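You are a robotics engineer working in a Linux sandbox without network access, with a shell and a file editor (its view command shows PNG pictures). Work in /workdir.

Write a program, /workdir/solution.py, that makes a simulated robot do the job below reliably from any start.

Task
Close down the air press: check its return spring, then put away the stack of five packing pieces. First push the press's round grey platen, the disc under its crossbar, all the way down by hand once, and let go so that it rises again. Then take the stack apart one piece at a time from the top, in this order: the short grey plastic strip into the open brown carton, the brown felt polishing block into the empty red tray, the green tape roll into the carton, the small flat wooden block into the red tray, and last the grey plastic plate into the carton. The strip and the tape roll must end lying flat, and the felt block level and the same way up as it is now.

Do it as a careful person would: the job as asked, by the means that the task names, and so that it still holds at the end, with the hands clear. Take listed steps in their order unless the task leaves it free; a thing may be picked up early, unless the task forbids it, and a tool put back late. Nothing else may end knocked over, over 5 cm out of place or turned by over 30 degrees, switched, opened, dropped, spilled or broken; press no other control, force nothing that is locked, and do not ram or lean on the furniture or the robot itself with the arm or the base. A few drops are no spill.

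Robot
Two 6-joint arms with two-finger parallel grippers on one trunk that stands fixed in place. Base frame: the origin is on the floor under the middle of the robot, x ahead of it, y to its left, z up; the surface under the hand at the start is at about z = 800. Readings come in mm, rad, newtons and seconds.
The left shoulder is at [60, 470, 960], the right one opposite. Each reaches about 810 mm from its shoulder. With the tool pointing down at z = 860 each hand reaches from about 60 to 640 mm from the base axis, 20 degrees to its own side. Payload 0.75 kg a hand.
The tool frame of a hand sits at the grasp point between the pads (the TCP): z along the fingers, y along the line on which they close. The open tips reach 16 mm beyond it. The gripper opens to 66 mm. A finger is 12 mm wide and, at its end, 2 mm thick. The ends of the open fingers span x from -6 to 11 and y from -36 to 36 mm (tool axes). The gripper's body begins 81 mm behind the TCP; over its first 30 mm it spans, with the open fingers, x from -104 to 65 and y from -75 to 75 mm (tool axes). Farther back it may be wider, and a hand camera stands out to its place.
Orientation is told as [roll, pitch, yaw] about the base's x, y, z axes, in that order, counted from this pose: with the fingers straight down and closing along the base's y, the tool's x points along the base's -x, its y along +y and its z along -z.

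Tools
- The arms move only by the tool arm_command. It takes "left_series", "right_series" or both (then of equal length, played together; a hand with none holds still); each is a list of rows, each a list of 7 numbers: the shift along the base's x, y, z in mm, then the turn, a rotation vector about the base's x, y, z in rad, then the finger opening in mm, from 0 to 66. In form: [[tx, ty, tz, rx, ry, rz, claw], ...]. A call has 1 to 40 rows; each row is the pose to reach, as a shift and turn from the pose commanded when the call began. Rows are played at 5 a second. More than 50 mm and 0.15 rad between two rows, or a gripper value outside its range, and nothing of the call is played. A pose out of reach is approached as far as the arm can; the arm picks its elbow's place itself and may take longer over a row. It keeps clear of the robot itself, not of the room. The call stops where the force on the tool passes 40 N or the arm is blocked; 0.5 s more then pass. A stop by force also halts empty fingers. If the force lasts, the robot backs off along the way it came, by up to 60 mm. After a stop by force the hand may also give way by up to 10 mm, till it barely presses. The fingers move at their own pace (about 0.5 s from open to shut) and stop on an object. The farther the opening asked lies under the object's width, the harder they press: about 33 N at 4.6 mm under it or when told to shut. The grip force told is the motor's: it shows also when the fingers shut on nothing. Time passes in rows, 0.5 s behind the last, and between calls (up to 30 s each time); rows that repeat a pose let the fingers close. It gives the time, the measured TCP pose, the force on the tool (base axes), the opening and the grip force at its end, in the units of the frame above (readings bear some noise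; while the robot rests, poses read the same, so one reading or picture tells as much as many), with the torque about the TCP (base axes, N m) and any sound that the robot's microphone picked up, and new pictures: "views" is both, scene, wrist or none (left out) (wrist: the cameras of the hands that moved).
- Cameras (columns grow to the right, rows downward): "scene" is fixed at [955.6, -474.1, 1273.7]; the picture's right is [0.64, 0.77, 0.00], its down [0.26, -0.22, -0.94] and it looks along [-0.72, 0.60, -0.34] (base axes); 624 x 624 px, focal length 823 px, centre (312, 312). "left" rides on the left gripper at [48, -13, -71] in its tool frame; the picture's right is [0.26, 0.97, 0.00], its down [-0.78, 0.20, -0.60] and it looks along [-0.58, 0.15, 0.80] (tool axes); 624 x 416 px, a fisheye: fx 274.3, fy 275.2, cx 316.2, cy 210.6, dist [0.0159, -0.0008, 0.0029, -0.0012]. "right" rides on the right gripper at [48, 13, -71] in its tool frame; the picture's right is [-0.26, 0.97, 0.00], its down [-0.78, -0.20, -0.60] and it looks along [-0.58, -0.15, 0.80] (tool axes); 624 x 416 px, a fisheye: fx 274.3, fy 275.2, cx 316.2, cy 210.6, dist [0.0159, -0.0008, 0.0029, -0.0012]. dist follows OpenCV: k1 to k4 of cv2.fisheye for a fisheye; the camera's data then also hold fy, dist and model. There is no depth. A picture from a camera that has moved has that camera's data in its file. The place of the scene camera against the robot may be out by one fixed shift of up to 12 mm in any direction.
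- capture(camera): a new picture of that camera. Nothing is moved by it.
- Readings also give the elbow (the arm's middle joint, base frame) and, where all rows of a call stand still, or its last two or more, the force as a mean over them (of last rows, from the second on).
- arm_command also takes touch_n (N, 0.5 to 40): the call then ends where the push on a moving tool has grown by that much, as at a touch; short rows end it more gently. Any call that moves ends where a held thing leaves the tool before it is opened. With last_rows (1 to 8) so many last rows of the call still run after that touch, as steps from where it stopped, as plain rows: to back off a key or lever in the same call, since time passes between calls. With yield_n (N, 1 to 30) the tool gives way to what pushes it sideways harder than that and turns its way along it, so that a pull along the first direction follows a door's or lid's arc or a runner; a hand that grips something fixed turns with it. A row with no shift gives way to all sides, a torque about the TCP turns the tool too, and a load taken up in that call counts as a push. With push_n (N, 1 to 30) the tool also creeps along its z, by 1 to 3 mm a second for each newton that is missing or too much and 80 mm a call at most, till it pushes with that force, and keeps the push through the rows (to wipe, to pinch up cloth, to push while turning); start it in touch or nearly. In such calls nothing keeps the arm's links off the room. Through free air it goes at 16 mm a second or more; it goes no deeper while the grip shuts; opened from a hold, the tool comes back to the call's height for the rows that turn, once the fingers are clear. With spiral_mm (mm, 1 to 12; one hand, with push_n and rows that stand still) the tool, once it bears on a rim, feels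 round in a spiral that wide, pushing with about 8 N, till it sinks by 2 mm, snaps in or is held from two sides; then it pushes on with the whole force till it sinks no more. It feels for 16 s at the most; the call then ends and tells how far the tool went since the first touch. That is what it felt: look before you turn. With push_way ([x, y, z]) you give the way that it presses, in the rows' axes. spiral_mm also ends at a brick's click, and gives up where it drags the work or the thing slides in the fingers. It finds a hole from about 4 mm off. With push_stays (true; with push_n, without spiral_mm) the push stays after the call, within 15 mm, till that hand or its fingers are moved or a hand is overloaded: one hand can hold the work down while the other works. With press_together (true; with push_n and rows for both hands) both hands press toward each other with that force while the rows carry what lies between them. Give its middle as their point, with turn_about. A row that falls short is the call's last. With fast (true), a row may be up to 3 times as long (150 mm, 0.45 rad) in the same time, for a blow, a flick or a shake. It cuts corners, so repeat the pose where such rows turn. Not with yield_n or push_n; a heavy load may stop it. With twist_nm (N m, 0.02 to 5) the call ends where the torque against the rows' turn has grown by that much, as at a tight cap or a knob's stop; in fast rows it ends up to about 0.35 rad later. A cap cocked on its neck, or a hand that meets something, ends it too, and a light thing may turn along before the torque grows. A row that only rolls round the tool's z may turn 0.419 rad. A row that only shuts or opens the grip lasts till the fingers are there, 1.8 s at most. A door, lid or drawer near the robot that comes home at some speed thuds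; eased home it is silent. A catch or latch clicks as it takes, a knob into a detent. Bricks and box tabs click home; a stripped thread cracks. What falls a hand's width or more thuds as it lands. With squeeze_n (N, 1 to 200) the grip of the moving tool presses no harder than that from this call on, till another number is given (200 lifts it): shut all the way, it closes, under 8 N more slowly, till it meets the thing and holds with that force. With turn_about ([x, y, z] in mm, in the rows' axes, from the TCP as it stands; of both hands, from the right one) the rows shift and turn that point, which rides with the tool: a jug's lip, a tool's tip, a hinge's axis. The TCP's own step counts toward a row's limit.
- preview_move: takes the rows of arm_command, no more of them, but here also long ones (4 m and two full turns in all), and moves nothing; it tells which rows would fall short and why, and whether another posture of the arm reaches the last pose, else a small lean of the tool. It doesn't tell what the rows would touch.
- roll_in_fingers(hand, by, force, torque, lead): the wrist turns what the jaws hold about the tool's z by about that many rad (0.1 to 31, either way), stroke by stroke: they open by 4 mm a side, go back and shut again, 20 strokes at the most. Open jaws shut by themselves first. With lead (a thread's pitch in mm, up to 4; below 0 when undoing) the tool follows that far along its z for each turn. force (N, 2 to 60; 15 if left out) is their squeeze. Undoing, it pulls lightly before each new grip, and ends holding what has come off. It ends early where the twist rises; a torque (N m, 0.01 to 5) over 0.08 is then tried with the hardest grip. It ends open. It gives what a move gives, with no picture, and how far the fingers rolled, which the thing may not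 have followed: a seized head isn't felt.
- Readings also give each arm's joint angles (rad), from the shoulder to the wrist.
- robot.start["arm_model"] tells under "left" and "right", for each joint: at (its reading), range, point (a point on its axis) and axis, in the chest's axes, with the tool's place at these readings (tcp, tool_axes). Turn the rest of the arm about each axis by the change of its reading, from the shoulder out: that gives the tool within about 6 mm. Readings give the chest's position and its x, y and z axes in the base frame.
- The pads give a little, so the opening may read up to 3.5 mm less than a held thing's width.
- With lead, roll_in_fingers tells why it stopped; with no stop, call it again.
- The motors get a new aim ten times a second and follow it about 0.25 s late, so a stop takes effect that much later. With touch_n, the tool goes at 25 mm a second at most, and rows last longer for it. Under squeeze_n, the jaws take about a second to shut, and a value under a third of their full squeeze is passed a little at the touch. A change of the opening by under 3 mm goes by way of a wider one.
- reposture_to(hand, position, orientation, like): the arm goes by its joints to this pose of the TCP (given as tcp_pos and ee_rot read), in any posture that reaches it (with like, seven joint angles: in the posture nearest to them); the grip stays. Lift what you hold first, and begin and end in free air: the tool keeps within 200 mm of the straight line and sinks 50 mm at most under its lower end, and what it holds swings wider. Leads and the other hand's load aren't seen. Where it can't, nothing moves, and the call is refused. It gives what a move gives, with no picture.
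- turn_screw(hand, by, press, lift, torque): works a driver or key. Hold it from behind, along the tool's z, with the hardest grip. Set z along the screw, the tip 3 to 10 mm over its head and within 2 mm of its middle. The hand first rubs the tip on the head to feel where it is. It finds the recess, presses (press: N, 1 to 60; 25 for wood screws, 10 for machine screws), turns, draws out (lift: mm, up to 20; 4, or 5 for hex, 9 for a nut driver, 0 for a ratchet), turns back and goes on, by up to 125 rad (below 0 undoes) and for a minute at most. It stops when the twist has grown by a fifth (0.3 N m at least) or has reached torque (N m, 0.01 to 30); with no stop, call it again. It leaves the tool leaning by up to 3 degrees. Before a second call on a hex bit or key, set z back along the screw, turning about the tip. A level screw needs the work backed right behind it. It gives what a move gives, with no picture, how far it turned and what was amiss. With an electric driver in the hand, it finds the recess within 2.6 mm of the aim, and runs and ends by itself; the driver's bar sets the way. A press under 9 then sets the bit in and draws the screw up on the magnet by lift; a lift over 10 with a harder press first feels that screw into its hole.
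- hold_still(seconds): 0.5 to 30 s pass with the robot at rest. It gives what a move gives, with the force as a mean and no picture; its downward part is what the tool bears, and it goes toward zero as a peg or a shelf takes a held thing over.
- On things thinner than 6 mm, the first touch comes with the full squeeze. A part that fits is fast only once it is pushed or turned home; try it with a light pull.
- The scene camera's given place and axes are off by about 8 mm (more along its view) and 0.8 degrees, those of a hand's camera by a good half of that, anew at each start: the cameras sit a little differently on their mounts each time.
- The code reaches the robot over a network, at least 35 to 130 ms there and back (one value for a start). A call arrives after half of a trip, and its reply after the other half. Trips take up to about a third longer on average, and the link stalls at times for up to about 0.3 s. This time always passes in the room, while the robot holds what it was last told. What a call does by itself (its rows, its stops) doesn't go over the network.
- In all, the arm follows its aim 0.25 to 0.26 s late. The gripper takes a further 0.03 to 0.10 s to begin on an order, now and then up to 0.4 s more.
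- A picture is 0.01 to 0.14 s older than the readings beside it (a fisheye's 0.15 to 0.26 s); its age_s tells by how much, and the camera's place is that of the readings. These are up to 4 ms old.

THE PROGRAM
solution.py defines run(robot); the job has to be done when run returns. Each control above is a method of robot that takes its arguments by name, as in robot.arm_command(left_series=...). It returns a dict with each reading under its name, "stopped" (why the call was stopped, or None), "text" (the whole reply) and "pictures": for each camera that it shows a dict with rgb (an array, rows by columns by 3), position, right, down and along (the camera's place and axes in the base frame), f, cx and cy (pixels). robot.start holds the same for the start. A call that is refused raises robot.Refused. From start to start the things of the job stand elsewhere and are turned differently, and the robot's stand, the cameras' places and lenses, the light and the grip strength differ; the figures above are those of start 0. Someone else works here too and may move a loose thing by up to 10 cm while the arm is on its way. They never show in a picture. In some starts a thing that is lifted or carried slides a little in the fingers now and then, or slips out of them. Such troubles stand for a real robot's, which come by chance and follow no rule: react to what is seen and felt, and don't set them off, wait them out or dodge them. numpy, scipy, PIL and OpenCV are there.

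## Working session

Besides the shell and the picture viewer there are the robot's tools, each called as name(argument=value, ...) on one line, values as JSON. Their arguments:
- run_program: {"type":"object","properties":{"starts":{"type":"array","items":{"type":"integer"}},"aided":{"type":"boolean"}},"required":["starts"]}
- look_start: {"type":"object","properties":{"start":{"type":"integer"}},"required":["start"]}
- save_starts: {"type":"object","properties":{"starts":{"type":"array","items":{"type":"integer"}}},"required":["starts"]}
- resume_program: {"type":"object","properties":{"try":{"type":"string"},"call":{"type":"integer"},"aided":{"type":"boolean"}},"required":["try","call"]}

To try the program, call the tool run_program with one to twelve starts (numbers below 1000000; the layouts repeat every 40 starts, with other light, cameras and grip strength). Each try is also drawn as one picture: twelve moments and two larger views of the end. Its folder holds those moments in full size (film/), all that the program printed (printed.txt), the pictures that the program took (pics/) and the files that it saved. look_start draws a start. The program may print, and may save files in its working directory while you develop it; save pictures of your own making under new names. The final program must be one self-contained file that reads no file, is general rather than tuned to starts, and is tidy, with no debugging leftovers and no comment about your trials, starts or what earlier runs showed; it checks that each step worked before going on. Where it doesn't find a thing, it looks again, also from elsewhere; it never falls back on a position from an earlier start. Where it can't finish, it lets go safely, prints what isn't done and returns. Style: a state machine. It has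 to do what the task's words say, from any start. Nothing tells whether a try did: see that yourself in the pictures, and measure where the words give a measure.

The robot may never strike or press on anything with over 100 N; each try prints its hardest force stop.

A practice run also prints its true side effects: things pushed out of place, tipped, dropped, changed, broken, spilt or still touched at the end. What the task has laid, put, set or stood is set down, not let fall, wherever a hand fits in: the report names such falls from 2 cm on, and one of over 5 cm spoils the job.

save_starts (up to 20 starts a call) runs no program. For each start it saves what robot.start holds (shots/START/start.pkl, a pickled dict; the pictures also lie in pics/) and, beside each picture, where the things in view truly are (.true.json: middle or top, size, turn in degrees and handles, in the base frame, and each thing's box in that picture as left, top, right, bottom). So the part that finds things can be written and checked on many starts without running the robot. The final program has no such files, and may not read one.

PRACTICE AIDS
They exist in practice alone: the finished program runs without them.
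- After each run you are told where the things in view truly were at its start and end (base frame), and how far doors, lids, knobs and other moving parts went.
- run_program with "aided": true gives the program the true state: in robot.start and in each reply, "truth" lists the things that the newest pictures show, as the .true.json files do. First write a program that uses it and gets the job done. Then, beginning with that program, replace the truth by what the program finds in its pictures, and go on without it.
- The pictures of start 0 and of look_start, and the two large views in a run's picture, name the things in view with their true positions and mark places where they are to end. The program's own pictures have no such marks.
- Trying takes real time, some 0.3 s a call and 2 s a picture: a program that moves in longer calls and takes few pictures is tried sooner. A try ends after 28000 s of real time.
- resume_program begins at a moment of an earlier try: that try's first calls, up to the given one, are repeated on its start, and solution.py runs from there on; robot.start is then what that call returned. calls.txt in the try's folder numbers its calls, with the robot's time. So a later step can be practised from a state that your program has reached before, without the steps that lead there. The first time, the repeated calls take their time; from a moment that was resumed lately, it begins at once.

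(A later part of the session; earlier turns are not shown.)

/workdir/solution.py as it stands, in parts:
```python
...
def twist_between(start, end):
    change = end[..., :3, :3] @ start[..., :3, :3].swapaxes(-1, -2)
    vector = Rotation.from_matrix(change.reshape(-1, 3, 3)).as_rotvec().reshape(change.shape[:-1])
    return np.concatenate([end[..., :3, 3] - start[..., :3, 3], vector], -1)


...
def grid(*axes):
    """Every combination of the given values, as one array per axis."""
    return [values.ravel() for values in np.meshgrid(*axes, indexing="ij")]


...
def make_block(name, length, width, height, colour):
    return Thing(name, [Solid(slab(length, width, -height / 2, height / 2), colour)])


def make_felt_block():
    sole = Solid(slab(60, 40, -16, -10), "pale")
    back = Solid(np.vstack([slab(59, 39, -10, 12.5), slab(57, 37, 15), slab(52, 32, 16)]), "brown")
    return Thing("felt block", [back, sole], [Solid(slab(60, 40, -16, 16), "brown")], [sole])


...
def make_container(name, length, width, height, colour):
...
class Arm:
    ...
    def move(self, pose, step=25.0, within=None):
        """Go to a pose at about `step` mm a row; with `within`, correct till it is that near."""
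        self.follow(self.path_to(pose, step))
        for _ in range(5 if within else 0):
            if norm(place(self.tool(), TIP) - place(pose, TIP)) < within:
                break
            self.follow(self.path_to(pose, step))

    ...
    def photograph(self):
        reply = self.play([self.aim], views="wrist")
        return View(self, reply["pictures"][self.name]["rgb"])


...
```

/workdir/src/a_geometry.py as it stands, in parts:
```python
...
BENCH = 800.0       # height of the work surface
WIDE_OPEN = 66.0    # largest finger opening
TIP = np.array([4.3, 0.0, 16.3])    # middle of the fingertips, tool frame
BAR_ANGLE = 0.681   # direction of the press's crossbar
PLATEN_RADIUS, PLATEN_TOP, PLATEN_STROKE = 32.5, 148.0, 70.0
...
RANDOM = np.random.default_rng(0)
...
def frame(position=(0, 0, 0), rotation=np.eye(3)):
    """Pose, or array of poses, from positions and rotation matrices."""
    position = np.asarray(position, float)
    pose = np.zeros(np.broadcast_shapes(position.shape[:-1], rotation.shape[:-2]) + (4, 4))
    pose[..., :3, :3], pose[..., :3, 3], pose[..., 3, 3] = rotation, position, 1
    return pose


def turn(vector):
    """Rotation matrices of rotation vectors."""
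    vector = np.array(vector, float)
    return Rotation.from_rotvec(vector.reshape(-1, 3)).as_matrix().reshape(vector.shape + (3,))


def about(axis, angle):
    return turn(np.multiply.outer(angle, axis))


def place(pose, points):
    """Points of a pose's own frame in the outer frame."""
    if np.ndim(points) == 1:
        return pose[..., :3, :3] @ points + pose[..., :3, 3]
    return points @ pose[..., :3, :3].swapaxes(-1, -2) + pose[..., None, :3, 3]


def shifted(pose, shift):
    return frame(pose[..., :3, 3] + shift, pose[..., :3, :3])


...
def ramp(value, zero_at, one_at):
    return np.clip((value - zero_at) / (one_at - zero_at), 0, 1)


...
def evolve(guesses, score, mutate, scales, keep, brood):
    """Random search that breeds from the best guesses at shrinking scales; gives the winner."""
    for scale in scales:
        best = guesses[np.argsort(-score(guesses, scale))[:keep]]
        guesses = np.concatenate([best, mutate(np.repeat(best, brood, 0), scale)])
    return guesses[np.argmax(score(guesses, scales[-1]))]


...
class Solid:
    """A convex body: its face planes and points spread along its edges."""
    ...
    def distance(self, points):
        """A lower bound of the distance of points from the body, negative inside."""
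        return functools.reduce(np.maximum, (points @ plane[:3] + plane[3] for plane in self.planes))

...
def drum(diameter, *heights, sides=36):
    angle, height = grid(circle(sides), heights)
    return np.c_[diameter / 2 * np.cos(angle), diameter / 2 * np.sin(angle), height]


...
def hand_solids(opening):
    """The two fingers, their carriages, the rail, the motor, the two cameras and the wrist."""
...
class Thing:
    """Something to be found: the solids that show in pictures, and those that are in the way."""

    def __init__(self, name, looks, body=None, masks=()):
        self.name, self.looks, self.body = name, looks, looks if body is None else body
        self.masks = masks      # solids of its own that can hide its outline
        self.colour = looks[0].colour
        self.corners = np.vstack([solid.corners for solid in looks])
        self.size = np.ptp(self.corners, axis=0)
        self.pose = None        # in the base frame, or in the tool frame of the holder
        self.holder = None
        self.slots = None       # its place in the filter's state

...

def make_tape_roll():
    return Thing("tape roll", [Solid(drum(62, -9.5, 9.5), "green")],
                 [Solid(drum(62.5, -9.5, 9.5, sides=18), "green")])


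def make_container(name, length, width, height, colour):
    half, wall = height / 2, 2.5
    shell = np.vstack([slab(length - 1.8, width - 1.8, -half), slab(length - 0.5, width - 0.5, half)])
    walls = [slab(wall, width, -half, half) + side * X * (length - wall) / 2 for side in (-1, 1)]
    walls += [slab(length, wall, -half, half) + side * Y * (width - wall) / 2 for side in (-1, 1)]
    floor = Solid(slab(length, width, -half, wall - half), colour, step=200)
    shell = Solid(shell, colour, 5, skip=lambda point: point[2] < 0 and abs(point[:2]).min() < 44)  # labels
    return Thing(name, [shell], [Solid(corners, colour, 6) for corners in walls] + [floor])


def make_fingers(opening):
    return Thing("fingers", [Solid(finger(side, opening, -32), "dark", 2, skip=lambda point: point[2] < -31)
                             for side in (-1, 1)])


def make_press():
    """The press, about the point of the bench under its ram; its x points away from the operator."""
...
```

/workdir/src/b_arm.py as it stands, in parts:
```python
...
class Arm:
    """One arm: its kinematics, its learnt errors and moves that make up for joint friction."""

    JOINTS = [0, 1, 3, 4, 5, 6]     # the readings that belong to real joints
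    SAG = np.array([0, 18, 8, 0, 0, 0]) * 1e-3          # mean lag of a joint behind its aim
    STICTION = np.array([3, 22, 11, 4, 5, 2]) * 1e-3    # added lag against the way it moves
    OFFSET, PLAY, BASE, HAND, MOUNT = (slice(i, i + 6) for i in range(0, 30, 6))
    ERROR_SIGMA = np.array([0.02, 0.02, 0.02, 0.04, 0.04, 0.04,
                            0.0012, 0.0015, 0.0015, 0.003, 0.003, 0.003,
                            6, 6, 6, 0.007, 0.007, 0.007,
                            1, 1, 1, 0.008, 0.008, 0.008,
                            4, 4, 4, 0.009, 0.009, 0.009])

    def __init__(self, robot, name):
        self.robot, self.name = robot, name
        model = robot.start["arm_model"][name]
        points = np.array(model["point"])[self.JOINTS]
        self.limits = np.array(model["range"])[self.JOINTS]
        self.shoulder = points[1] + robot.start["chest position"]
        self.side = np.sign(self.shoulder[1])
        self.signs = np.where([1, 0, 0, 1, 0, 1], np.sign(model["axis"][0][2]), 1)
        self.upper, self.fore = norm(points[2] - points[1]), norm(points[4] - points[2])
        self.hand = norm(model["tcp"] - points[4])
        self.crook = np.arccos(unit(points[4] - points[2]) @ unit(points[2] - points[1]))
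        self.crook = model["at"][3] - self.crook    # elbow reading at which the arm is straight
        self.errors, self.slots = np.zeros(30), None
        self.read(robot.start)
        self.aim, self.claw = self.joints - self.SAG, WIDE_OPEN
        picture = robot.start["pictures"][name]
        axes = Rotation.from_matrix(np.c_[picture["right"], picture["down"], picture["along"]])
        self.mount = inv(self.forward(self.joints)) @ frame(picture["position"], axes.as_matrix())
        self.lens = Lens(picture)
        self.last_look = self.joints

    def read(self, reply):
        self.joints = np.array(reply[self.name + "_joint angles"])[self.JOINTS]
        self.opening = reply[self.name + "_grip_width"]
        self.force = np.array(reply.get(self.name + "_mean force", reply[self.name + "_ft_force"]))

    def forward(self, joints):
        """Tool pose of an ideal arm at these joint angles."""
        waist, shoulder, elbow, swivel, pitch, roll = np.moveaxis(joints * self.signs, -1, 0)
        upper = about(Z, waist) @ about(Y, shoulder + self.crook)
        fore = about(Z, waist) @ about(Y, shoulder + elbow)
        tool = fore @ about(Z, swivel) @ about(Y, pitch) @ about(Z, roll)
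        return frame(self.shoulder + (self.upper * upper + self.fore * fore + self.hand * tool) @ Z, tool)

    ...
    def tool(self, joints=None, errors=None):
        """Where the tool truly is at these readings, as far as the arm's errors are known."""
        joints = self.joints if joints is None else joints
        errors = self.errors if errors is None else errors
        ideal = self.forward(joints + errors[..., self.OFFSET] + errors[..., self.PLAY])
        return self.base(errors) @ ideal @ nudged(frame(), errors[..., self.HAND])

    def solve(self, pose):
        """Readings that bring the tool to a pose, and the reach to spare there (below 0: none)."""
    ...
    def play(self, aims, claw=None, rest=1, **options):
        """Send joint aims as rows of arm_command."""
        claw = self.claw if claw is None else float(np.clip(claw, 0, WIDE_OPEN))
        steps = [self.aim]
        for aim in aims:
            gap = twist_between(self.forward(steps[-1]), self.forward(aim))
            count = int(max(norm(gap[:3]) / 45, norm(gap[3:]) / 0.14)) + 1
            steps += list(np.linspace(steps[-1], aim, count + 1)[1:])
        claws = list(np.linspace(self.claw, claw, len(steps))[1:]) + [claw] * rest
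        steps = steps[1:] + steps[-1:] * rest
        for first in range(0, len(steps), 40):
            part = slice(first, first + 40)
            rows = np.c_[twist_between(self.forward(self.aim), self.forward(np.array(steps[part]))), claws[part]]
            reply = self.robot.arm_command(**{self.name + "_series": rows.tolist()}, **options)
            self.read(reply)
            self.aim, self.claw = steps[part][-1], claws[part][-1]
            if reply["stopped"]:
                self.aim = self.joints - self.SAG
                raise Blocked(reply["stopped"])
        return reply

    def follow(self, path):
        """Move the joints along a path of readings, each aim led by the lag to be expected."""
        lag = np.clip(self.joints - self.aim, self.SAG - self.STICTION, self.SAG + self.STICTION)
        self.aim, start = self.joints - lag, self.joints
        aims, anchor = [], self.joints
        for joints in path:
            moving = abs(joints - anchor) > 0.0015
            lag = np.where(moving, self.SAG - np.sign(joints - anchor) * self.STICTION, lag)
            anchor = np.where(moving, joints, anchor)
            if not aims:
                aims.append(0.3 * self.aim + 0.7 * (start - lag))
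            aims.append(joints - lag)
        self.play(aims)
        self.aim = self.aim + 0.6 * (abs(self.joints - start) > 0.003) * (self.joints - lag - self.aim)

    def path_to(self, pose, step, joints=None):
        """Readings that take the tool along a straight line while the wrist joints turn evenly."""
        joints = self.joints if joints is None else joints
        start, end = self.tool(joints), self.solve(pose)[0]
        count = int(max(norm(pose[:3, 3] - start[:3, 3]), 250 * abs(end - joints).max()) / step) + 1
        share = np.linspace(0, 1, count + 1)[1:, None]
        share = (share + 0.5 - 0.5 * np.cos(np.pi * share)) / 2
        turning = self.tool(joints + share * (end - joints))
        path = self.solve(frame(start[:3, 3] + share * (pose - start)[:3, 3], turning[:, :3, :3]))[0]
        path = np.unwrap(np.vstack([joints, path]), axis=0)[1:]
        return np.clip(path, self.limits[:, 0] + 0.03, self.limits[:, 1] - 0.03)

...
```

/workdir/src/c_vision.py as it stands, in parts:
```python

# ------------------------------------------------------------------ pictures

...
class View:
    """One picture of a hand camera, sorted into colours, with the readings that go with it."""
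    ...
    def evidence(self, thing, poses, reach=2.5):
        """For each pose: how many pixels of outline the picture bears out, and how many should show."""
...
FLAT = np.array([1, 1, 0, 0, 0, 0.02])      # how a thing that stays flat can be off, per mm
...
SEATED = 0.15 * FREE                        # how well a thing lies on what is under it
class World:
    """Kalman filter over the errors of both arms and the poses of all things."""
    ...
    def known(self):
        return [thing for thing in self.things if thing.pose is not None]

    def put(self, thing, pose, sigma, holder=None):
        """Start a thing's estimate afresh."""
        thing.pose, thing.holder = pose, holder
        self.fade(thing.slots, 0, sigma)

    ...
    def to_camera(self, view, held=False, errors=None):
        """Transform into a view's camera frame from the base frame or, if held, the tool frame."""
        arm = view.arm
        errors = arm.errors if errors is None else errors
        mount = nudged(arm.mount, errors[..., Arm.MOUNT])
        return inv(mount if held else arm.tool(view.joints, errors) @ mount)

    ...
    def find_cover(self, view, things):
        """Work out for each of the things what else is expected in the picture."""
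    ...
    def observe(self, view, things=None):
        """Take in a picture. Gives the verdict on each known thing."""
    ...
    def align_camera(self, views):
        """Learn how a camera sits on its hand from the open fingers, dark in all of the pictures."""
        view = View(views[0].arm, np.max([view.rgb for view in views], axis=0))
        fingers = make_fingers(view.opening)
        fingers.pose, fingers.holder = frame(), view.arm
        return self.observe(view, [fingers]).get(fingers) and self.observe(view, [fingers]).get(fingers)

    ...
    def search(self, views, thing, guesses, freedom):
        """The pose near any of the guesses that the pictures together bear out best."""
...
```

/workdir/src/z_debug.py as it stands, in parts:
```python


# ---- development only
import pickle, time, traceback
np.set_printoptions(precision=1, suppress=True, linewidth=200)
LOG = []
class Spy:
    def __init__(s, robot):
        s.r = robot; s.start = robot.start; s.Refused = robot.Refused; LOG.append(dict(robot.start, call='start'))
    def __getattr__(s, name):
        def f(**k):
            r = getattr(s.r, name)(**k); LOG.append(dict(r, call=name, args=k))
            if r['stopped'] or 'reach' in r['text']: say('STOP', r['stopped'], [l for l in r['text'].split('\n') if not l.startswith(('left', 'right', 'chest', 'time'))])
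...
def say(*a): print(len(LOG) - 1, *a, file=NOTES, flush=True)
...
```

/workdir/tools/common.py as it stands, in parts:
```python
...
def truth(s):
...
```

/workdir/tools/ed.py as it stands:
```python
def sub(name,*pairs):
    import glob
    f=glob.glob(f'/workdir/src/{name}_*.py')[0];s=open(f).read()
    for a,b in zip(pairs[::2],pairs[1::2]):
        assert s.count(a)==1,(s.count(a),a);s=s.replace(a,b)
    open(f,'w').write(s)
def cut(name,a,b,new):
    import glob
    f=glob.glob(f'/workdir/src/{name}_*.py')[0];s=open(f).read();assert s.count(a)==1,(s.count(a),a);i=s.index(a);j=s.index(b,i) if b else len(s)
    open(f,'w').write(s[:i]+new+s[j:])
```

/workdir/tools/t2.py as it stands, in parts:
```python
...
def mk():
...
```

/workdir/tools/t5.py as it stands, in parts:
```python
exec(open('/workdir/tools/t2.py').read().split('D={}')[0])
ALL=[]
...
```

```bash
cd /workdir && PYTHONPATH=tools python3 - <<'E'
from ed import *
sub('b','''        self.aim, self.claw = self.joints - self.SAG, WIDE_OPEN
''','''        self.stiction = self.STICTION
        self.aim, self.claw = self.joints - self.lag(self.joints, 0), WIDE_OPEN
        self.calibrated = False
''','''                self.aim = self.joints - self.SAG
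''','''                self.aim = self.joints - self.lag(self.joints, 0)
''','np.array([3, 22, 11, 4, 5, 2]) * 1e-3    #','np.array([2, 17, 9, 3, 3, 1]) * 1e-3     #',
'np.array([0, 18, 8, 0, 0, 0]) * 1e-3          #','np.array([0, 14, 8, 0, 0, 0]) * 1e-3          #')
cut('b','    def follow(self','    def path_to','''    def lag(self, joints, way):
        """How far the joints rest off their aims after moving a given way (-1 to 1 for each)."""
        load = np.ones(6)
        load[1] = norm((place(self.forward(joints), -self.hand * Z) - self.shoulder)[:2]) / 500
        return load * self.SAG - way * (0.4 + 0.6 * load) * self.stiction

    def follow(self, path, free=True):
        """Move along a path of readings, each aim led by the lag; free moves teach the friction."""
        start, middle = self.joints, self.lag(self.joints, 0)
        way = way_before = np.clip((start - self.aim - middle) / (self.lag(start, 1) - middle), -1, 1)
        self.aim = start - self.lag(start, way)
        aims, anchor = [], start
        for joints in path:
            moving = abs(joints - anchor) > 0.0015
            way, anchor = np.where(moving, np.sign(joints - anchor), way), np.where(moving, joints, anchor)
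            if not aims:
                aims.append(0.3 * self.aim + 0.7 * (start - self.lag(start, way)))
            aims.append(joints - self.lag(joints, way))
        self.play(aims)
        if free:
            miss = self.joints - path[-1]
            overshoot = np.clip(miss * (way - way_before) / 2, -self.STICTION, self.STICTION)
            self.stiction = np.clip(self.stiction - 0.15 * overshoot, 0.3 * self.STICTION, 2 * self.STICTION)
            self.aim = self.aim + 0.6 * (abs(self.joints - start) > 0.003) * miss

    def urge(self, pose):
        """Shift the aim by what the tool lacks to a near pose: against a load, this adds force."""
        self.play(np.linspace(self.aim, self.aim + self.solve(pose)[0] - self.joints, 3)[1:])

''')
sub('a','''    def __init__(self, name, looks, body=None, masks=()):
''','''    def __init__(self, name, looks, body=None, masks=()):
''','''        self.pose = None        # in''','''        self.grips = [(side * axis, np.zeros(3), width) for axis, width in zip((X, Y, Z), self.size)
                      for side in (-1, 1) if width < WIDE_OPEN - 5]     # closing axis, middle, width
        self.pose = None        # in''')
cut('a','def make_tape_roll','def make_container','''def make_tape_roll():
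    roll = Thing("tape roll", [Solid(drum(62, -9.5, 9.5), "green")],
                 [Solid(drum(62.5, -9.5, 9.5, sides=18), "green")])
    roll.grips = [(side * axis, 25 * spoke, width) for spoke in drum(2, 0, sides=24)
                  for axis, width in ((spoke, 12), (Z, 19)) for side in (-1, 1)]
    return roll


def make_stack(pieces):
    """The pieces, top one first, as one thing, and the height of each one's middle in it."""
    thickness = np.array([piece.size[2] for piece in pieces])
    heights = thickness.sum() / 2 - np.cumsum(thickness) + thickness / 2
    looks = [Solid(solid.corners + height * Z, solid.colour, 8)
             for piece, height in zip(pieces, heights) for solid in piece.looks]
    looks.sort(key=lambda solid: solid.colour in ("grey", "pale"))      # a telling colour first
    return Thing("stack", looks, masks=looks), heights


''')
E
cat > src/d_plan.py <<'E'


# ------------------------------------------------------------------ planning

DOWN = np.diag([-1.0, 1.0, -1.0])   # the tool pointing down, its camera looking ahead
ROOMY = 30.0                        # gaps wider than this are all alike


def pointing(yaw, tilt=0.0, heading=0.0):
    """Tool rotation: turned by yaw about the vertical, then its tips swung out toward a heading."""
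    axis = np.stack([np.sin(heading), -np.cos(heading), 0 * heading], -1)
    return turn(axis * np.asarray(tilt)[..., None]) @ about(Z, yaw) @ DOWN


def least(*values):
    """A smooth minimum, so that the second worst of several margins counts as well."""
    return -1.5 * np.logaddexp.reduce(-np.array(np.broadcast_arrays(*values)) / 1.5)


def clearance(solids, poses, obstacles, level=BENCH):
    """For each pose of the moving solids: the least gap to all that stands higher than a level."""
    shape, poses = poses.shape[:-2], poses.reshape(-1, 4, 4)
    corners = place(poses, np.vstack([solid.corners for solid in solids]))
    low, high = corners.min((0, 1)) - ROOMY, corners.max((0, 1)) + ROOMY
    height = corners[..., 2].min(1) - level
    gap, edges = np.where(height < -1, height, ROOMY), [np.zeros((1, 3))]
    for thing in obstacles:
        for solid in thing.body:
            extent = place(thing.pose, solid.corners)
            if (extent.max(0) > low).all() and (extent.min(0) < high).all() and extent[:, 2].max() > level + 2:
                gap = np.minimum(gap, solid.distance(place(inv(thing.pose), corners)).min(1))
                points = place(thing.pose, solid.points)
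                edges.append(points[((points > low) & (points < high)).all(1)])
    for part in np.array_split(np.arange(len(poses)), len(poses) // 100 + 1):
        points = place(inv(poses[part]), np.vstack(edges))
        gap[part] = np.min([gap[part]] + [solid.distance(points).min(1) for solid in solids], axis=0)
    return gap.reshape(shape)


def plan_route(arm, goal, solids, obstacles):
    """Joint path to a pose, over the obstacles at the lowest height that clears them."""
    ends = np.array([arm.tool(), goal])
    wanted = min(18, clearance(solids, ends, obstacles).min() - 1)
    routes = []
    for height in np.arange(ends[:, 2, 3].min(), BENCH + 400, 15):
        path = arm.joints[None]
        for pose in [shifted(end, Z * (height - end[2, 3])) for end in ends if end[2, 3] < height] + [goal]:
            path = np.vstack([path, arm.path_to(pose, 22, path[-1])])
        routes.append((clearance(solids, arm.tool(path), obstacles).min(), path[1:]))
        if routes[-1][0] >= wanted:
            break
    return max(routes, key=lambda route: route[0])


class Push:
    """A way to push the platen with one finger of the open hand, clear of the rest of the press.

    Its numbers: the finger's side, the spot on the platen (along and across the crossbar), the
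    hand's yaw, tilt and heading at the top, and how these three change down to the bottom.
    """

    SPREAD = np.array([0, 3, 2, 0.2, 0.08, 0.15, 0.2, 0.08, 0.15])

    def __init__(self, arm, press):
        self.arm, self.press = arm, press
        guesses = np.zeros((8000, 9))
        guesses[:, 0], guesses[:, 2] = RANDOM.choice([-1, 1], 8000), 23
        guesses[:, 3:6] = RANDOM.uniform((-np.pi, 0.3, -1.1), (np.pi, 1.3, 0.5), (8000, 3))
        self.refine(guesses, np.geomspace(1, 0.15, 10))

    def refine(self, guesses, scales):
        self.numbers = evolve(guesses, self.rate, lambda numbers, scale: numbers + scale * self.SPREAD
                              * RANDOM.normal(size=numbers.shape), scales, 12, 12)
        self.merit = self.rate(self.numbers[None])[0]

    def poses(self, depths, numbers=None):
        """Tool poses with the platen at these depths; a negative one backs off along the fingers."""
        numbers = (self.numbers if numbers is None else numbers)[..., None, :]
        depths = np.array(depths, float)[:, None]
        angles = numbers[..., 3:6] + ramp(depths, 0, PLATEN_STROKE) * numbers[..., 6:]
        rotation = pointing(*np.moveaxis(angles, -1, 0))
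        spot = numbers[..., 1:3] @ about(Z, BAR_ANGLE).T[:2] + Z * (PLATEN_TOP - np.maximum(depths, 0))
        corner = TIP + Y * numbers[..., :1] * WIDE_OPEN / 2 - X * np.clip(40 * rotation[..., 2, :1], -5, 5)
        return self.press.pose @ frame(spot, rotation) @ frame(Z * np.minimum(depths, 0) - corner)

    def rate(self, numbers, scale=None):
        poses = self.poses([-60, -20, 0, 15, 30, 45, 58, PLATEN_STROKE], numbers)
        spare = self.arm.solve(poses)[1].min(1)
        merit = 2 * np.minimum(spare, 0) - 3 * norm(numbers[:, 6:], axis=1) - ROOMY
        near = np.argsort(-np.minimum(spare, 0), kind="stable")[:600]
        hand = hand_solids(WIDE_OPEN)
        rim = PLATEN_RADIUS - norm(numbers[near, 1:3], axis=1)
        gaps = [clearance(solids, poses[near], [self.press], BENCH + 62).min(1) for solids in (hand[:2], hand[2:])]
        merit[near] += ROOMY + least(1.6 * gaps[0], gaps[1], 1.3 * rim) + 2 * np.minimum(rim - 7, 0)
        return merit

    def depth(self):
        """How far the finger is now under the platen's resting height."""
        depths = np.arange(-30, 100)
        heights = place(self.poses(depths), TIP + Y * self.numbers[0] * WIDE_OPEN / 2)[:, 2]
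        return np.interp(-place(self.arm.tool(), TIP + Y * self.numbers[0] * WIDE_OPEN / 2)[2], -heights, depths)
E
cat > tools/t9.py <<'E'
exec(open('/workdir/tools/dev.py').read())
for xy in [(651,-43),(651,-93),(651,-143),(701,-93),(751,-193)]:
  for hnd in('right','left'):
    a=Arm(types.SimpleNamespace(start=start(0)),hnd);press=make_press();press.pose=frame(xy+(800,));t0=time.time()
    p=Push(a,press);print(hnd,xy,'%.1f'%p.merit,p.numbers[:3],np.degrees(p.numbers[3:]).round(),'%.0fs'%(time.time()-t0),flush=True)
E
python3 tools/t9.py
```

```text
right (651, -43) -4.3 [-1.   3.6 25.1] [-30.  66.   7.  15. -10.   8.] 2s
left (651, -43) 6.8 [-1.  -4.4 24.9] [160.  79. -56.  13.  -8.  -7.] 2s
right (651, -93) 5.9 [-1.   2.9 23.9] [ -6.  61.  -0.  -1. -10.   1.] 2s
left (651, -93) -0.1 [-1.   7.7 24.3] [-77.  78. -30.   1.  -1.  -1.] 2s
right (651, -143) 9.9 [ 1.   4.  22.5] [-159.   48.  -12.  -17.   -8.    4.] 2s
left (651, -143) -47.4 [-1.   0.9 25.8] [-90.  79. -36.  -3.  -5.  -2.] 2s
right (701, -93) -3.8 [-1.   5.9 23.1] [-17.  71.  10.   9. -13.   2.] 2s
left (701, -93) -49.3 [-1.   1.8 24.8] [-93.  80. -32.   3.  -5.  -5.] 2s
right (751, -193) 1.4 [-1.   5.2 23.5] [-10.  59.   7.   2.  -4.  -2.] 2s
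left (751, -193) -249.0 [-1.  -4.1 27.9] [-74.  87. -36.  -4.  -5.  -3.] 2s
```

```bash
cd /workdir && cat >> src/c_vision.py <<'E'

    def find(self, views, thing, guesses=None):
        """Search pictures for a thing that stands on the bench; if it shows, it joins the estimate."""
        thing.pose = None
        for view in views:
            self.find_cover(view, [thing])
        if guesses is None:
            spots = np.vstack([self.spots(view, thing, np.full(2000, BENCH + thing.size[2] / 2)) for view in views])
            guesses = frame(spots, about(Z, RANDOM.uniform(0, np.pi, len(spots))))
        pose = self.search(views, thing, guesses, FLAT)
        borne, shown = np.hstack([view.evidence(thing, self.to_camera(view) @ pose[None], 4) for view in views])
        if borne.sum() > max(0.5 * shown.sum(), 3 * self.IN_VIEW):
            self.put(thing, pose, np.minimum(30 * FLAT, (30, 30, 0, 0, 0, 0.1)) + SEATED)
            for index in np.argsort(-borne):
                self.observe(views[index], [thing])
        return thing.pose is not None
E
cat > tmp/exp2.py <<'E'
SURVEY=[(290,100,1050,0.0,0.0),(270,250,1020,0.7,0.1),(330,150,1000,1.5,0.0),(280,-30,1020,-0.8,0.1),(340,60,1010,-0.2,0.45)]
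def run(robot):
    arms=[Arm(robot,'right'),Arm(robot,'left')];T={t['name']:t for t in robot.start['truth']}
    tray,carton=make_container('tray',150,130,32,'red'),make_container('carton',118,118,45,'brown')
    pieces=[make_block('strip',86,18,16,'grey'),make_felt_block(),make_tape_roll(),make_block('wooden block',43,50,8,'brown'),make_block('plate',87,51,15,'grey')]
    press=make_press();stack,hs=make_stack(pieces);W=World(arms,[tray,carton,press,stack]+pieces)
    def go(a,pose):
        gap,path=plan_route(a,pose,hand_solids(66),W.known());a.follow(path);say('go gap %.0f rows %d'%(gap,len(path)),'err',twist_between(pose,a.tool())*[1,1,1,57,57,57],(a.joints-path[-1])*1e3,a.stiction*1e3)
    def survey(a):
        V=[]
        for x,y,z,yaw,tilt in SURVEY:
            go(a,frame((x,a.side*y,z),pointing(-a.side*yaw,tilt,-a.side*.3)));V.append(a.photograph())
        say('aligned',W.align_camera(V));return V
    def park(a): go(a,frame((250,a.side*450,1100),pointing(0.)))
    def look(a):
        v=a.photograph();r=W.observe(v);say('look',{t.name:'%.2f'%np.divide(*v.evidence(t,(W.to_camera(v)@t.pose)[None]))[0] for t in r},press.pose[:3,3]);return v
    park(arms[1]);a=arms[0];V=survey(a)
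    for v in V:
        if W.find([v],tray): break
    for u in V:
        if u is not v: W.observe(u)
    W.find(V,carton);W.find(V,stack)
    W.find(V,press,frame(np.c_[tuple(grid(np.arange(550,850,8),np.arange(-350,150,8),[BENCH]))]))
    for t in W.known(): say(t.name,t.pose[:3,3])
    pushes=[Push(a,press) for a in arms];say([(p.merit,p.numbers*[1,1,1,57,57,57,57,57,57]) for p in pushes]);p=max(pushes,key=lambda p:p.merit)
    if p.arm is not a:
        park(a);a=p.arm
        for v in survey(a): W.observe(v)
    go(a,p.poses([-110])[0]);look(a)
    p.refine(p.numbers[None],np.geomspace(.5,.1,12));say(p.merit,p.numbers*[1,1,1,57,57,57,57,57,57])
    for d in(-55,-18): a.move(p.poses([d])[0],10);look(a)
    a.move(p.poses([-8])[0],4,1.5)
    still=0;last=-8
    for i in range(50):
        d=p.depth();goal=p.poses([max(d+5,1)])[0];a.urge(goal);d2=p.depth()
        say('depth %.1f'%d2,'off',twist_between(p.poses([d2])[0],a.tool())*[1,1,1,57,57,57],'lag',(a.joints-a.aim)*1e3,'F',a.force)
        still=still+1 if d2-d<.7 else 0
        if d2-last>25 or still==5: a.photograph();last=d2
        if still>=(5 if d2>20 else 10) or d2>80: break
    for i in range(60):
        d=p.depth()
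        if d<-4: break
        a.urge(p.poses([d-8])[0]);say('up %.1f'%p.depth(),(a.joints-a.aim)*1e3,a.force)
    a.move(p.poses([-55])[0],10);look(a);a.move(p.poses([-110])[0],15)
E
sed -i 's/8000/30000/g' src/d_plan.py; cat src/[a-y]_*.py tmp/exp2.py src/z_debug.py > solution.py; python3 -m py_compile solution.py && cat > tools/t10.py <<'E'
exec(open('/workdir/tools/t2.py').read().split('D={}')[0])
L=pickle.load(open('runs/006_start4/log.pkl','rb'));a=Arm(types.SimpleNamespace(start=L[0]),'right');press=make_press();th=mk();stack,hs=make_stack(th[2:]);W=World([a],th+[press,stack]);V=[]
for r in L:
    if 'right' in r['pictures']: a.read(r);V.append(View(a,r['pictures']['right']['rgb']))
V=V[:5];t0=time.time();print(W.align_camera(V))
for v in V:
    if W.find([v],th[0]): break
for u in V:
    if u is not v: W.observe(u)
print(time.time()-t0);W.find(V,th[1]);print(time.time()-t0);W.find(V,stack);print(time.time()-t0)
W.find(V,press,frame(np.c_[tuple(grid(np.arange(550,850,8),np.arange(-350,150,8),[BENCH]))]));print(time.time()-t0)
for t in W.known(): print(t.name,t.pose[:3,3])
print({k:v['centre'] for k,v in truth(4).items()})
print(plan_route(a,frame((280,-100,1000),pointing(0.)),hand_solids(66),W.known())[0],a.lag(a.joints,1)*1e3)
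E
python3 tools/t10.py
```

```text
True
0.7770278453826904
3.6936609745025635
30.45415449142456
34.43342304229736
tray [ 309.  -360.8  816. ]
carton [380.5  15.6 822.5]
press [ 603.7 -245.3  800. ]
stack [ 368.5 -179.7  845. ]
{'press platen': [651.0, -193.0, 946.0], 'short grey plastic strip': [360.0, -180.0, 882.0], 'coaster carton': [370.0, 14.0, 822.0], 'felt polishing block': [360.0, -180.0, 858.0], 'red parts tray': [302.0, -361.0, 816.0], 'insulating tape': [360.0, -180.0, 832.0], 'wooden packing piece': [360.0, -180.0, 819.0], 'grey plastic plate': [360.0, -180.0, 807.0], 'clamp pad': [527.0, -284.0, 830.0], 'grooved pine coaster': [555.0, 505.0, 806.0], 'cork pad': [565.0, 365.0, 811.0]}
30.0 [-2.  -4.5 -1.  -3.  -3.  -1. ]
```

```bash
cd /workdir && python3 - <<'E'
s=open('tmp/exp2.py').read()
s=s.replace("""    W.find(V,press,frame(np.c_[tuple(grid(np.arange(550,850,8),np.arange(-350,150,8),[BENCH]))]))
""","""    W.put(press,frame(np.r_[stack.pose[:2,3]+(291,-13),800]),FLAT*[2,2,0,0,0,.5]+SEATED)
    for v in V: W.observe(v,[press])
""")
open('tmp/exp2.py','w').write(s)
E
sed -i 's/np.full(2000, BENCH/np.full(3000 \/\/ len(views), BENCH/' src/c_vision.py; cat src/[a-y]_*.py tmp/exp2.py src/z_debug.py > solution.py
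```

```text
(no output)
```

run_program(starts=[3,9], aided=true)

```text
start 3: the program ran to its end; ended at 107 s after 55 calls; force stops 1, the hardest at 40 N; side effects: press ram is still touched; picture: runs/007_start3/film.png
truly, at the start (base frame, mm): press platen middle [701.0, -93.0, 946.0], slid to -0.0 (shut 0.0, open 70.0); short grey plastic strip middle [410.0, -80.0, 882.0], turned -90.0 degrees; coaster carton middle [466.0, 76.0, 822.0], turned -171.0 degrees; felt polishing block middle [410.0, -80.0, 858.0], turned -90.0 degrees; red parts tray middle [349.0, -269.0, 816.0], turned 163.0 degrees; insulating tape middle [410.0, -80.0, 832.0], turned -90.0 degrees; wooden packing piece middle [410.0, -80.0, 819.0], turned -90.0 degrees; grey plastic plate middle [410.0, -80.0, 807.0], turned -90.0 degrees; clamp pad middle [577.0, -184.0, 830.0], slid to -0.0 (shut 0.0, open 30.0); pine blank middle [622.0, 197.0, 834.0], turned -88.0 degrees
truly, at the end (base frame, mm): press platen middle [701.0, -93.0, 917.0], slid to 28.7 (shut 0.0, open 70.0); short grey plastic strip middle [410.0, -80.0, 882.0], turned -90.0 degrees; coaster carton middle [466.0, 76.0, 822.0], turned -171.0 degrees; felt polishing block middle [410.0, -80.0, 858.0], turned -90.0 degrees; red parts tray middle [349.0, -269.0, 816.0], turned 163.0 degrees; insulating tape middle [410.0, -80.0, 832.0], turned -90.0 degrees; wooden packing piece middle [410.0, -80.0, 819.0], turned -90.0 degrees; grey plastic plate middle [410.0, -80.0, 807.0], turned -90.0 degrees; grooved pine coaster middle [719.0, -214.0, 864.0], turned -90.0 degrees; clamp pad middle [577.0, -184.0, 830.0], slid to -0.0 (shut 0.0, open 30.0); pine blank middle [622.0, 197.0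, 834.0], turned -88.0 degrees; thin grey plastic shim middle [948.0, -25.0, 857.0], turned -90.0 degrees; blue glue dauber middle [740.0, 195.0, 826.0], turned -80.0 degrees; pine blank middle [621.0, 197.0, 822.0], turned -88.0 degrees; pine blank middle [622.0, 197.0, 810.0], turned -90.0 degrees; transfer pusher middle [731.0, -319.0, 873.0], slid to -0.0 (shut 0.0, open 122.0)
truly, parts that move: press platen slides from 0 (shut) to 70 (open) mm: -0 at the start, -0 to 31.1 on the way, 28.7 at the end; clamp pad slides from 0 (shut) to 30 (open) mm: -0 at the start, -0 to -0 on the way, -0 at the end; fittings drawer slides from 0 (shut) to 340 (open) mm: 0 at the start, 0 to 0 on the way, 0 at the end; transfer pusher slides from 0 (shut) to 122 (open) mm: -0 at the start, -0 to -0 on the way, -0 at the end
Traceback (most recent call last):
  File "solution.py", line 881, in run
    try: real_run(Spy(robot))
         ~~~~~~~~^^^^^^^^^^^^
  File "solution.py", line 852, in run
    d=p.depth();goal=p.poses([max(d+5,1)])[0];a.urge(goal);d2=p.depth()
                                              ~~~~~~^^^^^^
  File "solution.py", line 376, in urge
    self.play(np.linspace(self.aim, self.aim + self.solve(pose)[0] - self.joints, 3)[1:])
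    ~~~~~~~~~^^^^^^^^^^^^^^^^^^^^^^^^^^^^^^^^^^^^^^^^^^^^^^^^^^^^^^^^^^^^^^^^^^^^^^^^^^^^
  File "solution.py", line 346, in play
    raise Blocked(reply["stopped"])
<run_path>.Blocked: stopped in row 3 (right hand): the force on the tool passed its limit at 40 N (the readings are from after the stop); the commanded pose is now the measured one

start 9: the program ran to its end; ended at 87 s after 36 calls; force stops 1, the hardest at 40 N; side effects: press ram is still touched; picture: runs/007_start9/film.png
truly, at the start (base frame, mm): press platen middle [651.0, -143.0, 946.0], slid to -0.0 (shut 0.0, open 70.0); short grey plastic strip middle [360.0, -130.0, 882.0], turned -90.0 degrees; coaster carton middle [349.0, 16.0, 822.0], turned -85.0 degrees; felt polishing block middle [360.0, -130.0, 858.0], turned -90.0 degrees; red parts tray middle [328.0, -265.0, 816.0], turned -174.0 degrees; insulating tape middle [360.0, -130.0, 832.0], turned -90.0 degrees; wooden packing piece middle [360.0, -130.0, 819.0], turned -90.0 degrees; grey plastic plate middle [360.0, -130.0, 807.0], turned -90.0 degrees; clamp pad middle [527.0, -234.0, 830.0], slid to -0.0 (shut 0.0, open 30.0); work lamp button middle [454.0, -452.0, 1541.0], slid to -0.0 (shut 0.0, open 4.0); cork pad middle [565.0, 415.0, 811.0], turned -90.0 degrees; grooved pine coaster middle [555.0, 555.0, 806.0], turned -82.0 degrees; cork pad middle [566.0, 413.0, 808.0], turned -93.0 degrees; cork pad middle [565.0, 416.0, 805.0], turned -88.0 degrees; green cork tray middle [565.0, 415.0, 809.0], turned -90.0 degrees
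truly, at the end (base frame, mm): press platen middle [651.0, -143.0, 939.0], slid to 6.8 (shut 0.0, open 70.0); short grey plastic strip middle [360.0, -130.0, 882.0], turned -90.0 degrees; coaster carton middle [349.0, 16.0, 822.0], turned -85.0 degrees; felt polishing block middle [360.0, -130.0, 858.0], turned -90.0 degrees; red parts tray middle [328.0, -265.0, 816.0], turned -174.0 degrees; insulating tape middle [360.0, -130.0, 832.0], turned -90.0 degrees; wooden packing piece middle [360.0, -130.0, 819.0], turned -90.0 degrees; grey plastic plate middle [360.0, -130.0, 807.0], turned -90.0 degrees; grooved pine coaster middle [669.0, -264.0, 864.0], turned -90.0 degrees; clamp pad middle [527.0, -234.0, 830.0], slid to -0.0 (shut 0.0, open 30.0); pine blank middle [572.0, 147.0, 834.0], turned -88.0 degrees; pine blank middle [571.0, 147.0, 822.0], turned -88.0 degrees; blue glue dauber middle [690.0, 145.0, 826.0], turned -80.0 degrees; pine blank middle [572.0, 147.0, 810.0], turned -90.0 degrees; thin grey plastic shim middle [898.0, -75.0, 857.0], turned -90.0 degrees; transfer pusher middle [681.0, -369.0, 873.0], slid to -0.0 (shut 0.0, open 122.0)
truly, parts that move: press platen slides from 0 (shut) to 70 (open) mm: -0 at the start, -0 to 6.9 on the way, 6.8 at the end; clamp pad slides from 0 (shut) to 30 (open) mm: -0 at the start, -0 to -0 on the way, -0 at the end; work lamp button slides from 0 (shut) to 4 (open) mm: -0 at the start, -0 to -0 on the way, -0 at the end; tools drawer slides from 0 (shut) to 340 (open) mm: 0 at the start, 0 to 0 on the way, 0 at the end; fittings drawer slides from 0 (shut) to 340 (open) mm: 0 at the start, 0 to 0 on the way, 0 at the end; transfer pusher slides from 0 (shut) to 122 (open) mm: -0 at the start, -0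 to -0 on the way, -0 at the end
Traceback (most recent call last):
  File "solution.py", line 881, in run
    try: real_run(Spy(robot))
         ~~~~~~~~^^^^^^^^^^^^
  File "solution.py", line 852, in run
    d=p.depth();goal=p.poses([max(d+5,1)])[0];a.urge(goal);d2=p.depth()
                                              ~~~~~~^^^^^^
  File "solution.py", line 376, in urge
    self.play(np.linspace(self.aim, self.aim + self.solve(pose)[0] - self.joints, 3)[1:])
    ~~~~~~~~~^^^^^^^^^^^^^^^^^^^^^^^^^^^^^^^^^^^^^^^^^^^^^^^^^^^^^^^^^^^^^^^^^^^^^^^^^^^^
  File "solution.py", line 346, in play
    raise Blocked(reply["stopped"])
<run_path>.Blocked: stopped in row 3 (right hand): the force on the tool passed its limit at 40 N (the readings are from after the stop); the commanded pose is now the measured one
```

```bash
cd /workdir && cut -c1-210 runs/007_start3/notes.txt; cut -c1-210 runs/007_start9/notes.txt | tail -26
```

```text
1 go gap 30 rows 18 err [-0.1  1.5  0.1  0.1 -0.1  0.1] [-5.8 -1.7  0.6 -2.  -0.5 -4.8] [ 1.7 16.9  9.   2.9  3.   0.9]
2 go gap 30 rows 5 err [ 0.9 -0.  -0.1 -0.2 -0.4 -0.1] [ 1.3  1.2 -1.4 -7.  -0.4  3.3] [ 1.9 16.9  8.9  2.6  3.   0.9]
4 go gap 30 rows 10 err [-1.1  0.6 -2.3 -0.2  0.3  0.1] [ 3.3  4.1  3.5  1.1 -1.8  1.7] [ 2.2 17.5  8.4  2.6  3.   0.9]
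6 go gap 30 rows 9 err [ 0.8 -0.8  0.  -0.   0.3 -0.3] [-4.1  1.8 -2.7  3.   4.3 -0.1] [ 2.5 17.2  8.1  2.2  2.5  0.9]
8 go gap 30 rows 30 err [-0.9 -0.2 -1.4 -0.8  0.1  0.3] [  2.5  14.2 -21.5  -3.4  20.7  -6.1] [ 2.5 17.1  7.9  1.8  2.1  0.9]
10 go gap 30 rows 10 err [ 0.3  0.9 -3.  -0.1  0.7 -0.2] [-3.1  9.4 -7.2 10.7  4.4 -2.2] [ 2.2 18.1  7.9  2.2  2.1  0.8]
11 aligned True
11 tray [ 345.1 -271.9  816. ]
11 carton [464.7  74.7 822.5]
11 press [701.1 -97.3 800. ]
11 stack [407.8 -82.1 845. ]
11 [(np.float64(-3.684176397054596), array([ -1. ,   3.3,  24.7, -12.7,  63.3,   8.8,   3.6,  -8.1,   3.9])), (np.float64(-52.930085085971314), array([ -1. ,  -2.8,  25.3, -66.8,  81.5, -30.2, -13.7,  -7.4,  -6
12 go gap 30 rows 11 err [ 0.9  0.8 -1.2  0.1 -0.1  0.2] [-1.   3.9 -1.8 -2.9 -5.1  2.9] [ 2.2 17.5  7.6  2.2  2.1  0.6]
13 look {'press': '0.86'} [701.1 -97.3 800. ]
13 -2.6064137170843047 [ -1.    9.2  23.6 -12.2  63.7   9.7  -0.8  -5.3   2.2]
15 look {'press': '0.84'} [701.  -97.4 800. ]
17 look {'press': '0.92'} [701.  -97.4 800. ]
24 depth -6.5 off [ 3.1  4.7  0.2  0.5 -0.2  0.4] lag [  5.3 -18.   31.2  -6.8 -10.7  17.3] F [-20.7 -19.2   1. ]
25 depth -5.9 off [3.5 4.3 0.1 0.2 0.1 0.5] lag [  8.9 -15.9  14.7  11.   -5.1  -2.8] F [-19.5 -16.1   3.5]
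26 depth -3.9 off [ 4.2  2.3 -0.5 -0.7 -0.9  0.6] lag [ 10.4 -13.9  12.2  -4.3 -15.6  -8.8] F [11.2 17.5  8.6]
27 depth -4.0 off [ 3.3  0.8  0.2  0.4  0.1 -0.1] lag [ 11.  -14.9   4.6   1.4  -9.9 -10. ] F [5.7 7.2 7.3]
28 depth -2.7 off [ 2.1  0.5 -0.2 -0.2 -0.4  0.1] lag [ 12.5 -20.8  14.1 -12.8 -14.4  -2. ] F [13.2 17.4 10.1]
29 depth -4.4 off [ 3.9  0.9  0.2  0.4 -0.  -0.2] lag [ 13.5 -22.4   5.8 -12.1  -9.3  -0.1] F [-11.3  -7.9   6.5]
30 depth -3.5 off [ 3.6  0.1  0.3  0.5  0.2 -0.2] lag [ 12.  -21.4  -5.7  -1.3  -3.8  -4.2] F [-1.3  2.8  9.9]
31 depth -3.1 off [2.6 1.2 0.2 0.3 0.1 0. ] lag [ 12.7 -20.6 -16.    5.1   0.4  -8.6] F [-11.5  -7.4  10.3]
32 depth -2.2 off [ 1.4  0.8 -0.5 -0.8 -0.6  0.6] lag [ 14.5 -34.    9.2 -17.9 -14.   -4.4] F [-5.2  0.4 10.9]
33 depth -4.0 off [3.6 0.5 0.2 0.4 0.1 0.1] lag [ 13.6 -42.8  13.2 -13.5 -16.4  -6.8] F [-17.6 -12.1  10.6]
34 depth -3.0 off [3.3 0.2 0.1 0.2 0.1 0.1] lag [ 12.2 -41.8   3.7  -4.7 -13.8 -14.9] F [-18.1 -11.9  12.4]
35 depth -3.3 off [ 3.1  0.9 -0.2 -0.2 -0.4  0.2] lag [ 13.  -45.2   4.7 -12.7 -17.1 -16.7] F [ 6.9 14.4 17. ]
36 depth -5.4 off [ 5.2  1.1  0.1  0.3 -0.3 -0.1] lag [ 13.8 -43.5  -7.8 -14.5 -12.8 -16.3] F [ 5.   9.3 16.6]
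37 depth -5.0 off [ 4.7  1.1 -0.1 -0.1 -0.4  0.1] lag [ 14.3 -46.5  -7.3 -21.7 -16.2 -15.4] F [ 1.4  7.3 16. ]
38 depth -4.6 off [ 3.9  1.3  0.1  0.2 -0.2  0.2] lag [ 14.9 -51.4  -4.8 -23.  -19.7 -14.5] F [-6.6 -2.6 16. ]
39 depth -4.4 off [ 3.6  1.3  0.   0.1 -0.   0.2] lag [ 15.4 -54.4  -7.3 -19.2 -19.1 -20.6] F [14.  17.  19.1]
41 depth -1.6 off [ 1.2  0.9 -0.1 -0.1 -0.1  0.3] lag [ 16.3 -57.9  -4.4 -21.3 -23.2 -25.5] F [ 7.2 12.7 21.1]
42 depth -1.7 off [ 1.4  0.7 -0.   0.1 -0.2  0.1] lag [ 17.6 -64.2  -0.4 -30.4 -26.9 -21.4] F [ 5.8 10.9 20.9]
43 depth -0.2 off [-0.3  0.7  0.1  0.2 -0.   0.2] lag [ 18.8 -71.3   5.8 -35.5 -30.6 -17.2] F [ 0.8  6.1 20.5]
44 depth 0.2 off [ 0.7 -0.6  0.3  0.6  0.3  0.1] lag [ 16.5 -76.4   1.1 -24.6 -29.7 -24. ] F [-19.5 -13.3  19.5]
45 depth 4.4 off [-0.1 -0.   0.1  0.2  0.1  0. ] lag [ 16.3 -79.6   4.7 -24.1 -31.4 -22. ] F [-19.7 -12.8  18.8]
46 depth 7.7 off [ 0.4 -0.4 -0.   0.  -0.1 -0.3] lag [ 17.4 -75.5  -6.5 -29.1 -23.5 -19.6] F [-18.6 -15.4  19.7]
47 depth 14.9 off [ 0.2 -0.4 -0.2 -0.2 -0.3 -0.1] lag [ 17.4 -74.8   0.7 -40.1 -28.4  -9.8] F [15.5 21.1 22.9]
48 depth 19.1 off [-0.1 -0.4 -0.2 -0.4 -0.3  0.2] lag [ 17.6 -82.   15.9 -53.  -36.3  -4.8] F [16.3 19.9 22.6]
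49 depth 19.8 off [ 0.2 -0.9  0.5  0.8  0.5 -0.2] lag [ 16.  -90.   16.4 -44.6 -33.4  -2.9] F [-20.3 -15.1  20.1]
50 depth 20.2 off [ 0.4 -0.7  0.4  0.7  0.5 -0.2] lag [ 14.6 -94.7   9.5 -33.8 -27.   -6.1] F [-10.1  -3.7  24.6]
51 depth 26.4 off [-0.4  0.6 -0.4 -0.7 -0.3  0.5] lag [ 15.3 -96.7  19.5 -40.4 -34.3 -11.3] F [10.2 15.3 26.8]
53 depth 27.6 off [-0.6  0.8 -0.  -0.  -0.1  0.1] lag [  17.9 -100.9   19.8  -48.9  -32.8  -10.3] F [ 5.  10.8 27.8]
54 depth 30.6 off [-0.3 -0.  -0.1 -0.2 -0.1  0.1] lag [  18.8 -106.8   26.8  -55.3  -34.1   -9.3] F [-22.3 -14.3  23.3]
55 STOP stopped in row 3 (right hand): the force on the tool passed its limit at 40 N (the readings are from after the stop); the commanded pose is now the measured one ['stops so far: 1, the hardest at 40 N', 
11 tray [ 330.9 -266.6  816. ]
11 carton [351.8  15.2 822.5]
11 press [ 655.9 -144.4  800. ]
11 stack [ 363.6 -131.   845. ]
11 [(np.float64(8.47822649799447), array([   1. ,    0.4,   24. , -164. ,   43.9,    0.2,   -5.8,   -4.3,   -9.1])), (np.float64(-54.72180711924415), array([ -1. ,  -5.6,  24.7, -62.1,  82. , -32.4, -11.9,  -7.
13 go gap 30 rows 43 err [ 0.2  0.3  0.2 -0.6  0.9 -1. ] [  2.   22.  -45.5   8.6  45.1  -9.4] [ 3.  15.5  9.2  2.7  3.5  1.1]
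14 look {'tray': '0.73', 'press': '0.86', 'stack': '0.76'} [ 656.  -144.3  800. ]
14 8.595315820880305 [   1.     5.    24.  -167.7   44.1   -3.2   -5.3   -3.7   -2.3]
16 look {'tray': '0.27', 'press': '0.89', 'stack': '0.97'} [ 656.  -144.3  800. ]
18 look {'press': '0.84'} [ 655.9 -144.3  800. ]
20 depth -3.6 off [ 2.8  2.2  0.   0.2 -0.4  0.2] lag [ 5.1  2.1 -1.4 -0.6  6.1 -4.5] F [-25.4 -23.1  -1.1]
21 depth -4.7 off [ 4.7  1.6 -0.3 -0.1 -0.9  0.5] lag [  7.5  -0.9  -2.  -12.1  -5.3  -7.2] F [-8.6 -5.7  3.8]
22 depth -3.8 off [ 3.3  2.  -0.2 -0.1 -0.5  0.5] lag [  9.9   2.7 -16.5 -14.5  -4.9 -18.1] F [-18.9 -16.2   1.7]
23 depth -4.0 off [ 3.2  0.6 -0.2 -0.1 -0.4  0.3] lag [ 11.2   0.1 -20.  -19.   -6.3 -24.3] F [21.  23.6 15.3]
24 depth -3.9 off [ 3.   0.4 -0.2 -0.  -0.6  0.3] lag [ 12.6 -10.3  -6.5 -27.4 -17.9 -23.2] F [23.9 24.5 14.8]
25 depth -3.7 off [ 2.1 -0.   0.3  0.5  0.1 -0.1] lag [ 11.9 -15.8 -10.  -19.9 -13.4 -25.3] F [-17.3 -13.5   4.4]
26 depth -4.0 off [ 2.5 -0.3  0.3  0.5  0.1 -0.2] lag [ 11.3 -21.7 -13.5 -14.4  -8.8 -25.7] F [ 6.3  7.8 15.1]
27 depth -4.1 off [ 2.7 -0.3 -0.1  0.1 -0.5 -0.2] lag [ 13.6 -31.1  -3.  -25.8 -13.4 -15.6] F [ 6.7 10.2 16. ]
29 depth -3.7 off [ 2.3 -0.2 -0.1  0.  -0.5 -0.2] lag [ 16.  -41.5  10.5 -37.3 -19.9  -5.5] F [14.2 19.7 21.8]
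30 depth -4.5 off [ 2.4  0.2 -0.1 -0.  -0.2  0.2] lag [ 17.4 -51.3  17.  -38.8 -21.3 -10. ] F [-18.  -11.4  13.3]
31 depth -2.4 off [ 1.5 -0.3  0.1  0.2  0.1 -0.1] lag [ 16.7 -54.7  13.5 -34.2 -16.9 -13.9] F [-21.5 -13.7  14.3]
32 depth -3.6 off [ 2.9 -0.1  0.2  0.3  0.  -0.2] lag [ 16.2 -53.3  -6.2 -28.9  -4.8 -22.6] F [-28.4 -19.2  15.2]
33 depth -1.0 off [ 1.  -0.1  0.3  0.6 -0.  -0.5] lag [ 15.6 -54.2 -11.7 -26.4  -2.2 -16.2] F [-3.7  3.7 24.7]
34 depth 0.2 off [ 0.5 -0.5  0.2  0.4 -0.1 -0.5] lag [ 15.3 -58.9 -13.4 -28.4  -0.5 -11.4] F [ 2.7 11.4 28.8]
35 depth 1.0 off [-0.3  0.7  0.1  0.3 -0.2 -0.2] lag [ 17.1 -67.2  -8.2 -31.7  -3.4  -8.7] F [-0.8  9.1 29.4]
36 STOP stopped in row 3 (right hand): the force on the tool passed its limit at 40 N (the readings are from after the stop); the commanded pose is now the measured one ['stops so far: 1, the hardest at 40 N', 
```

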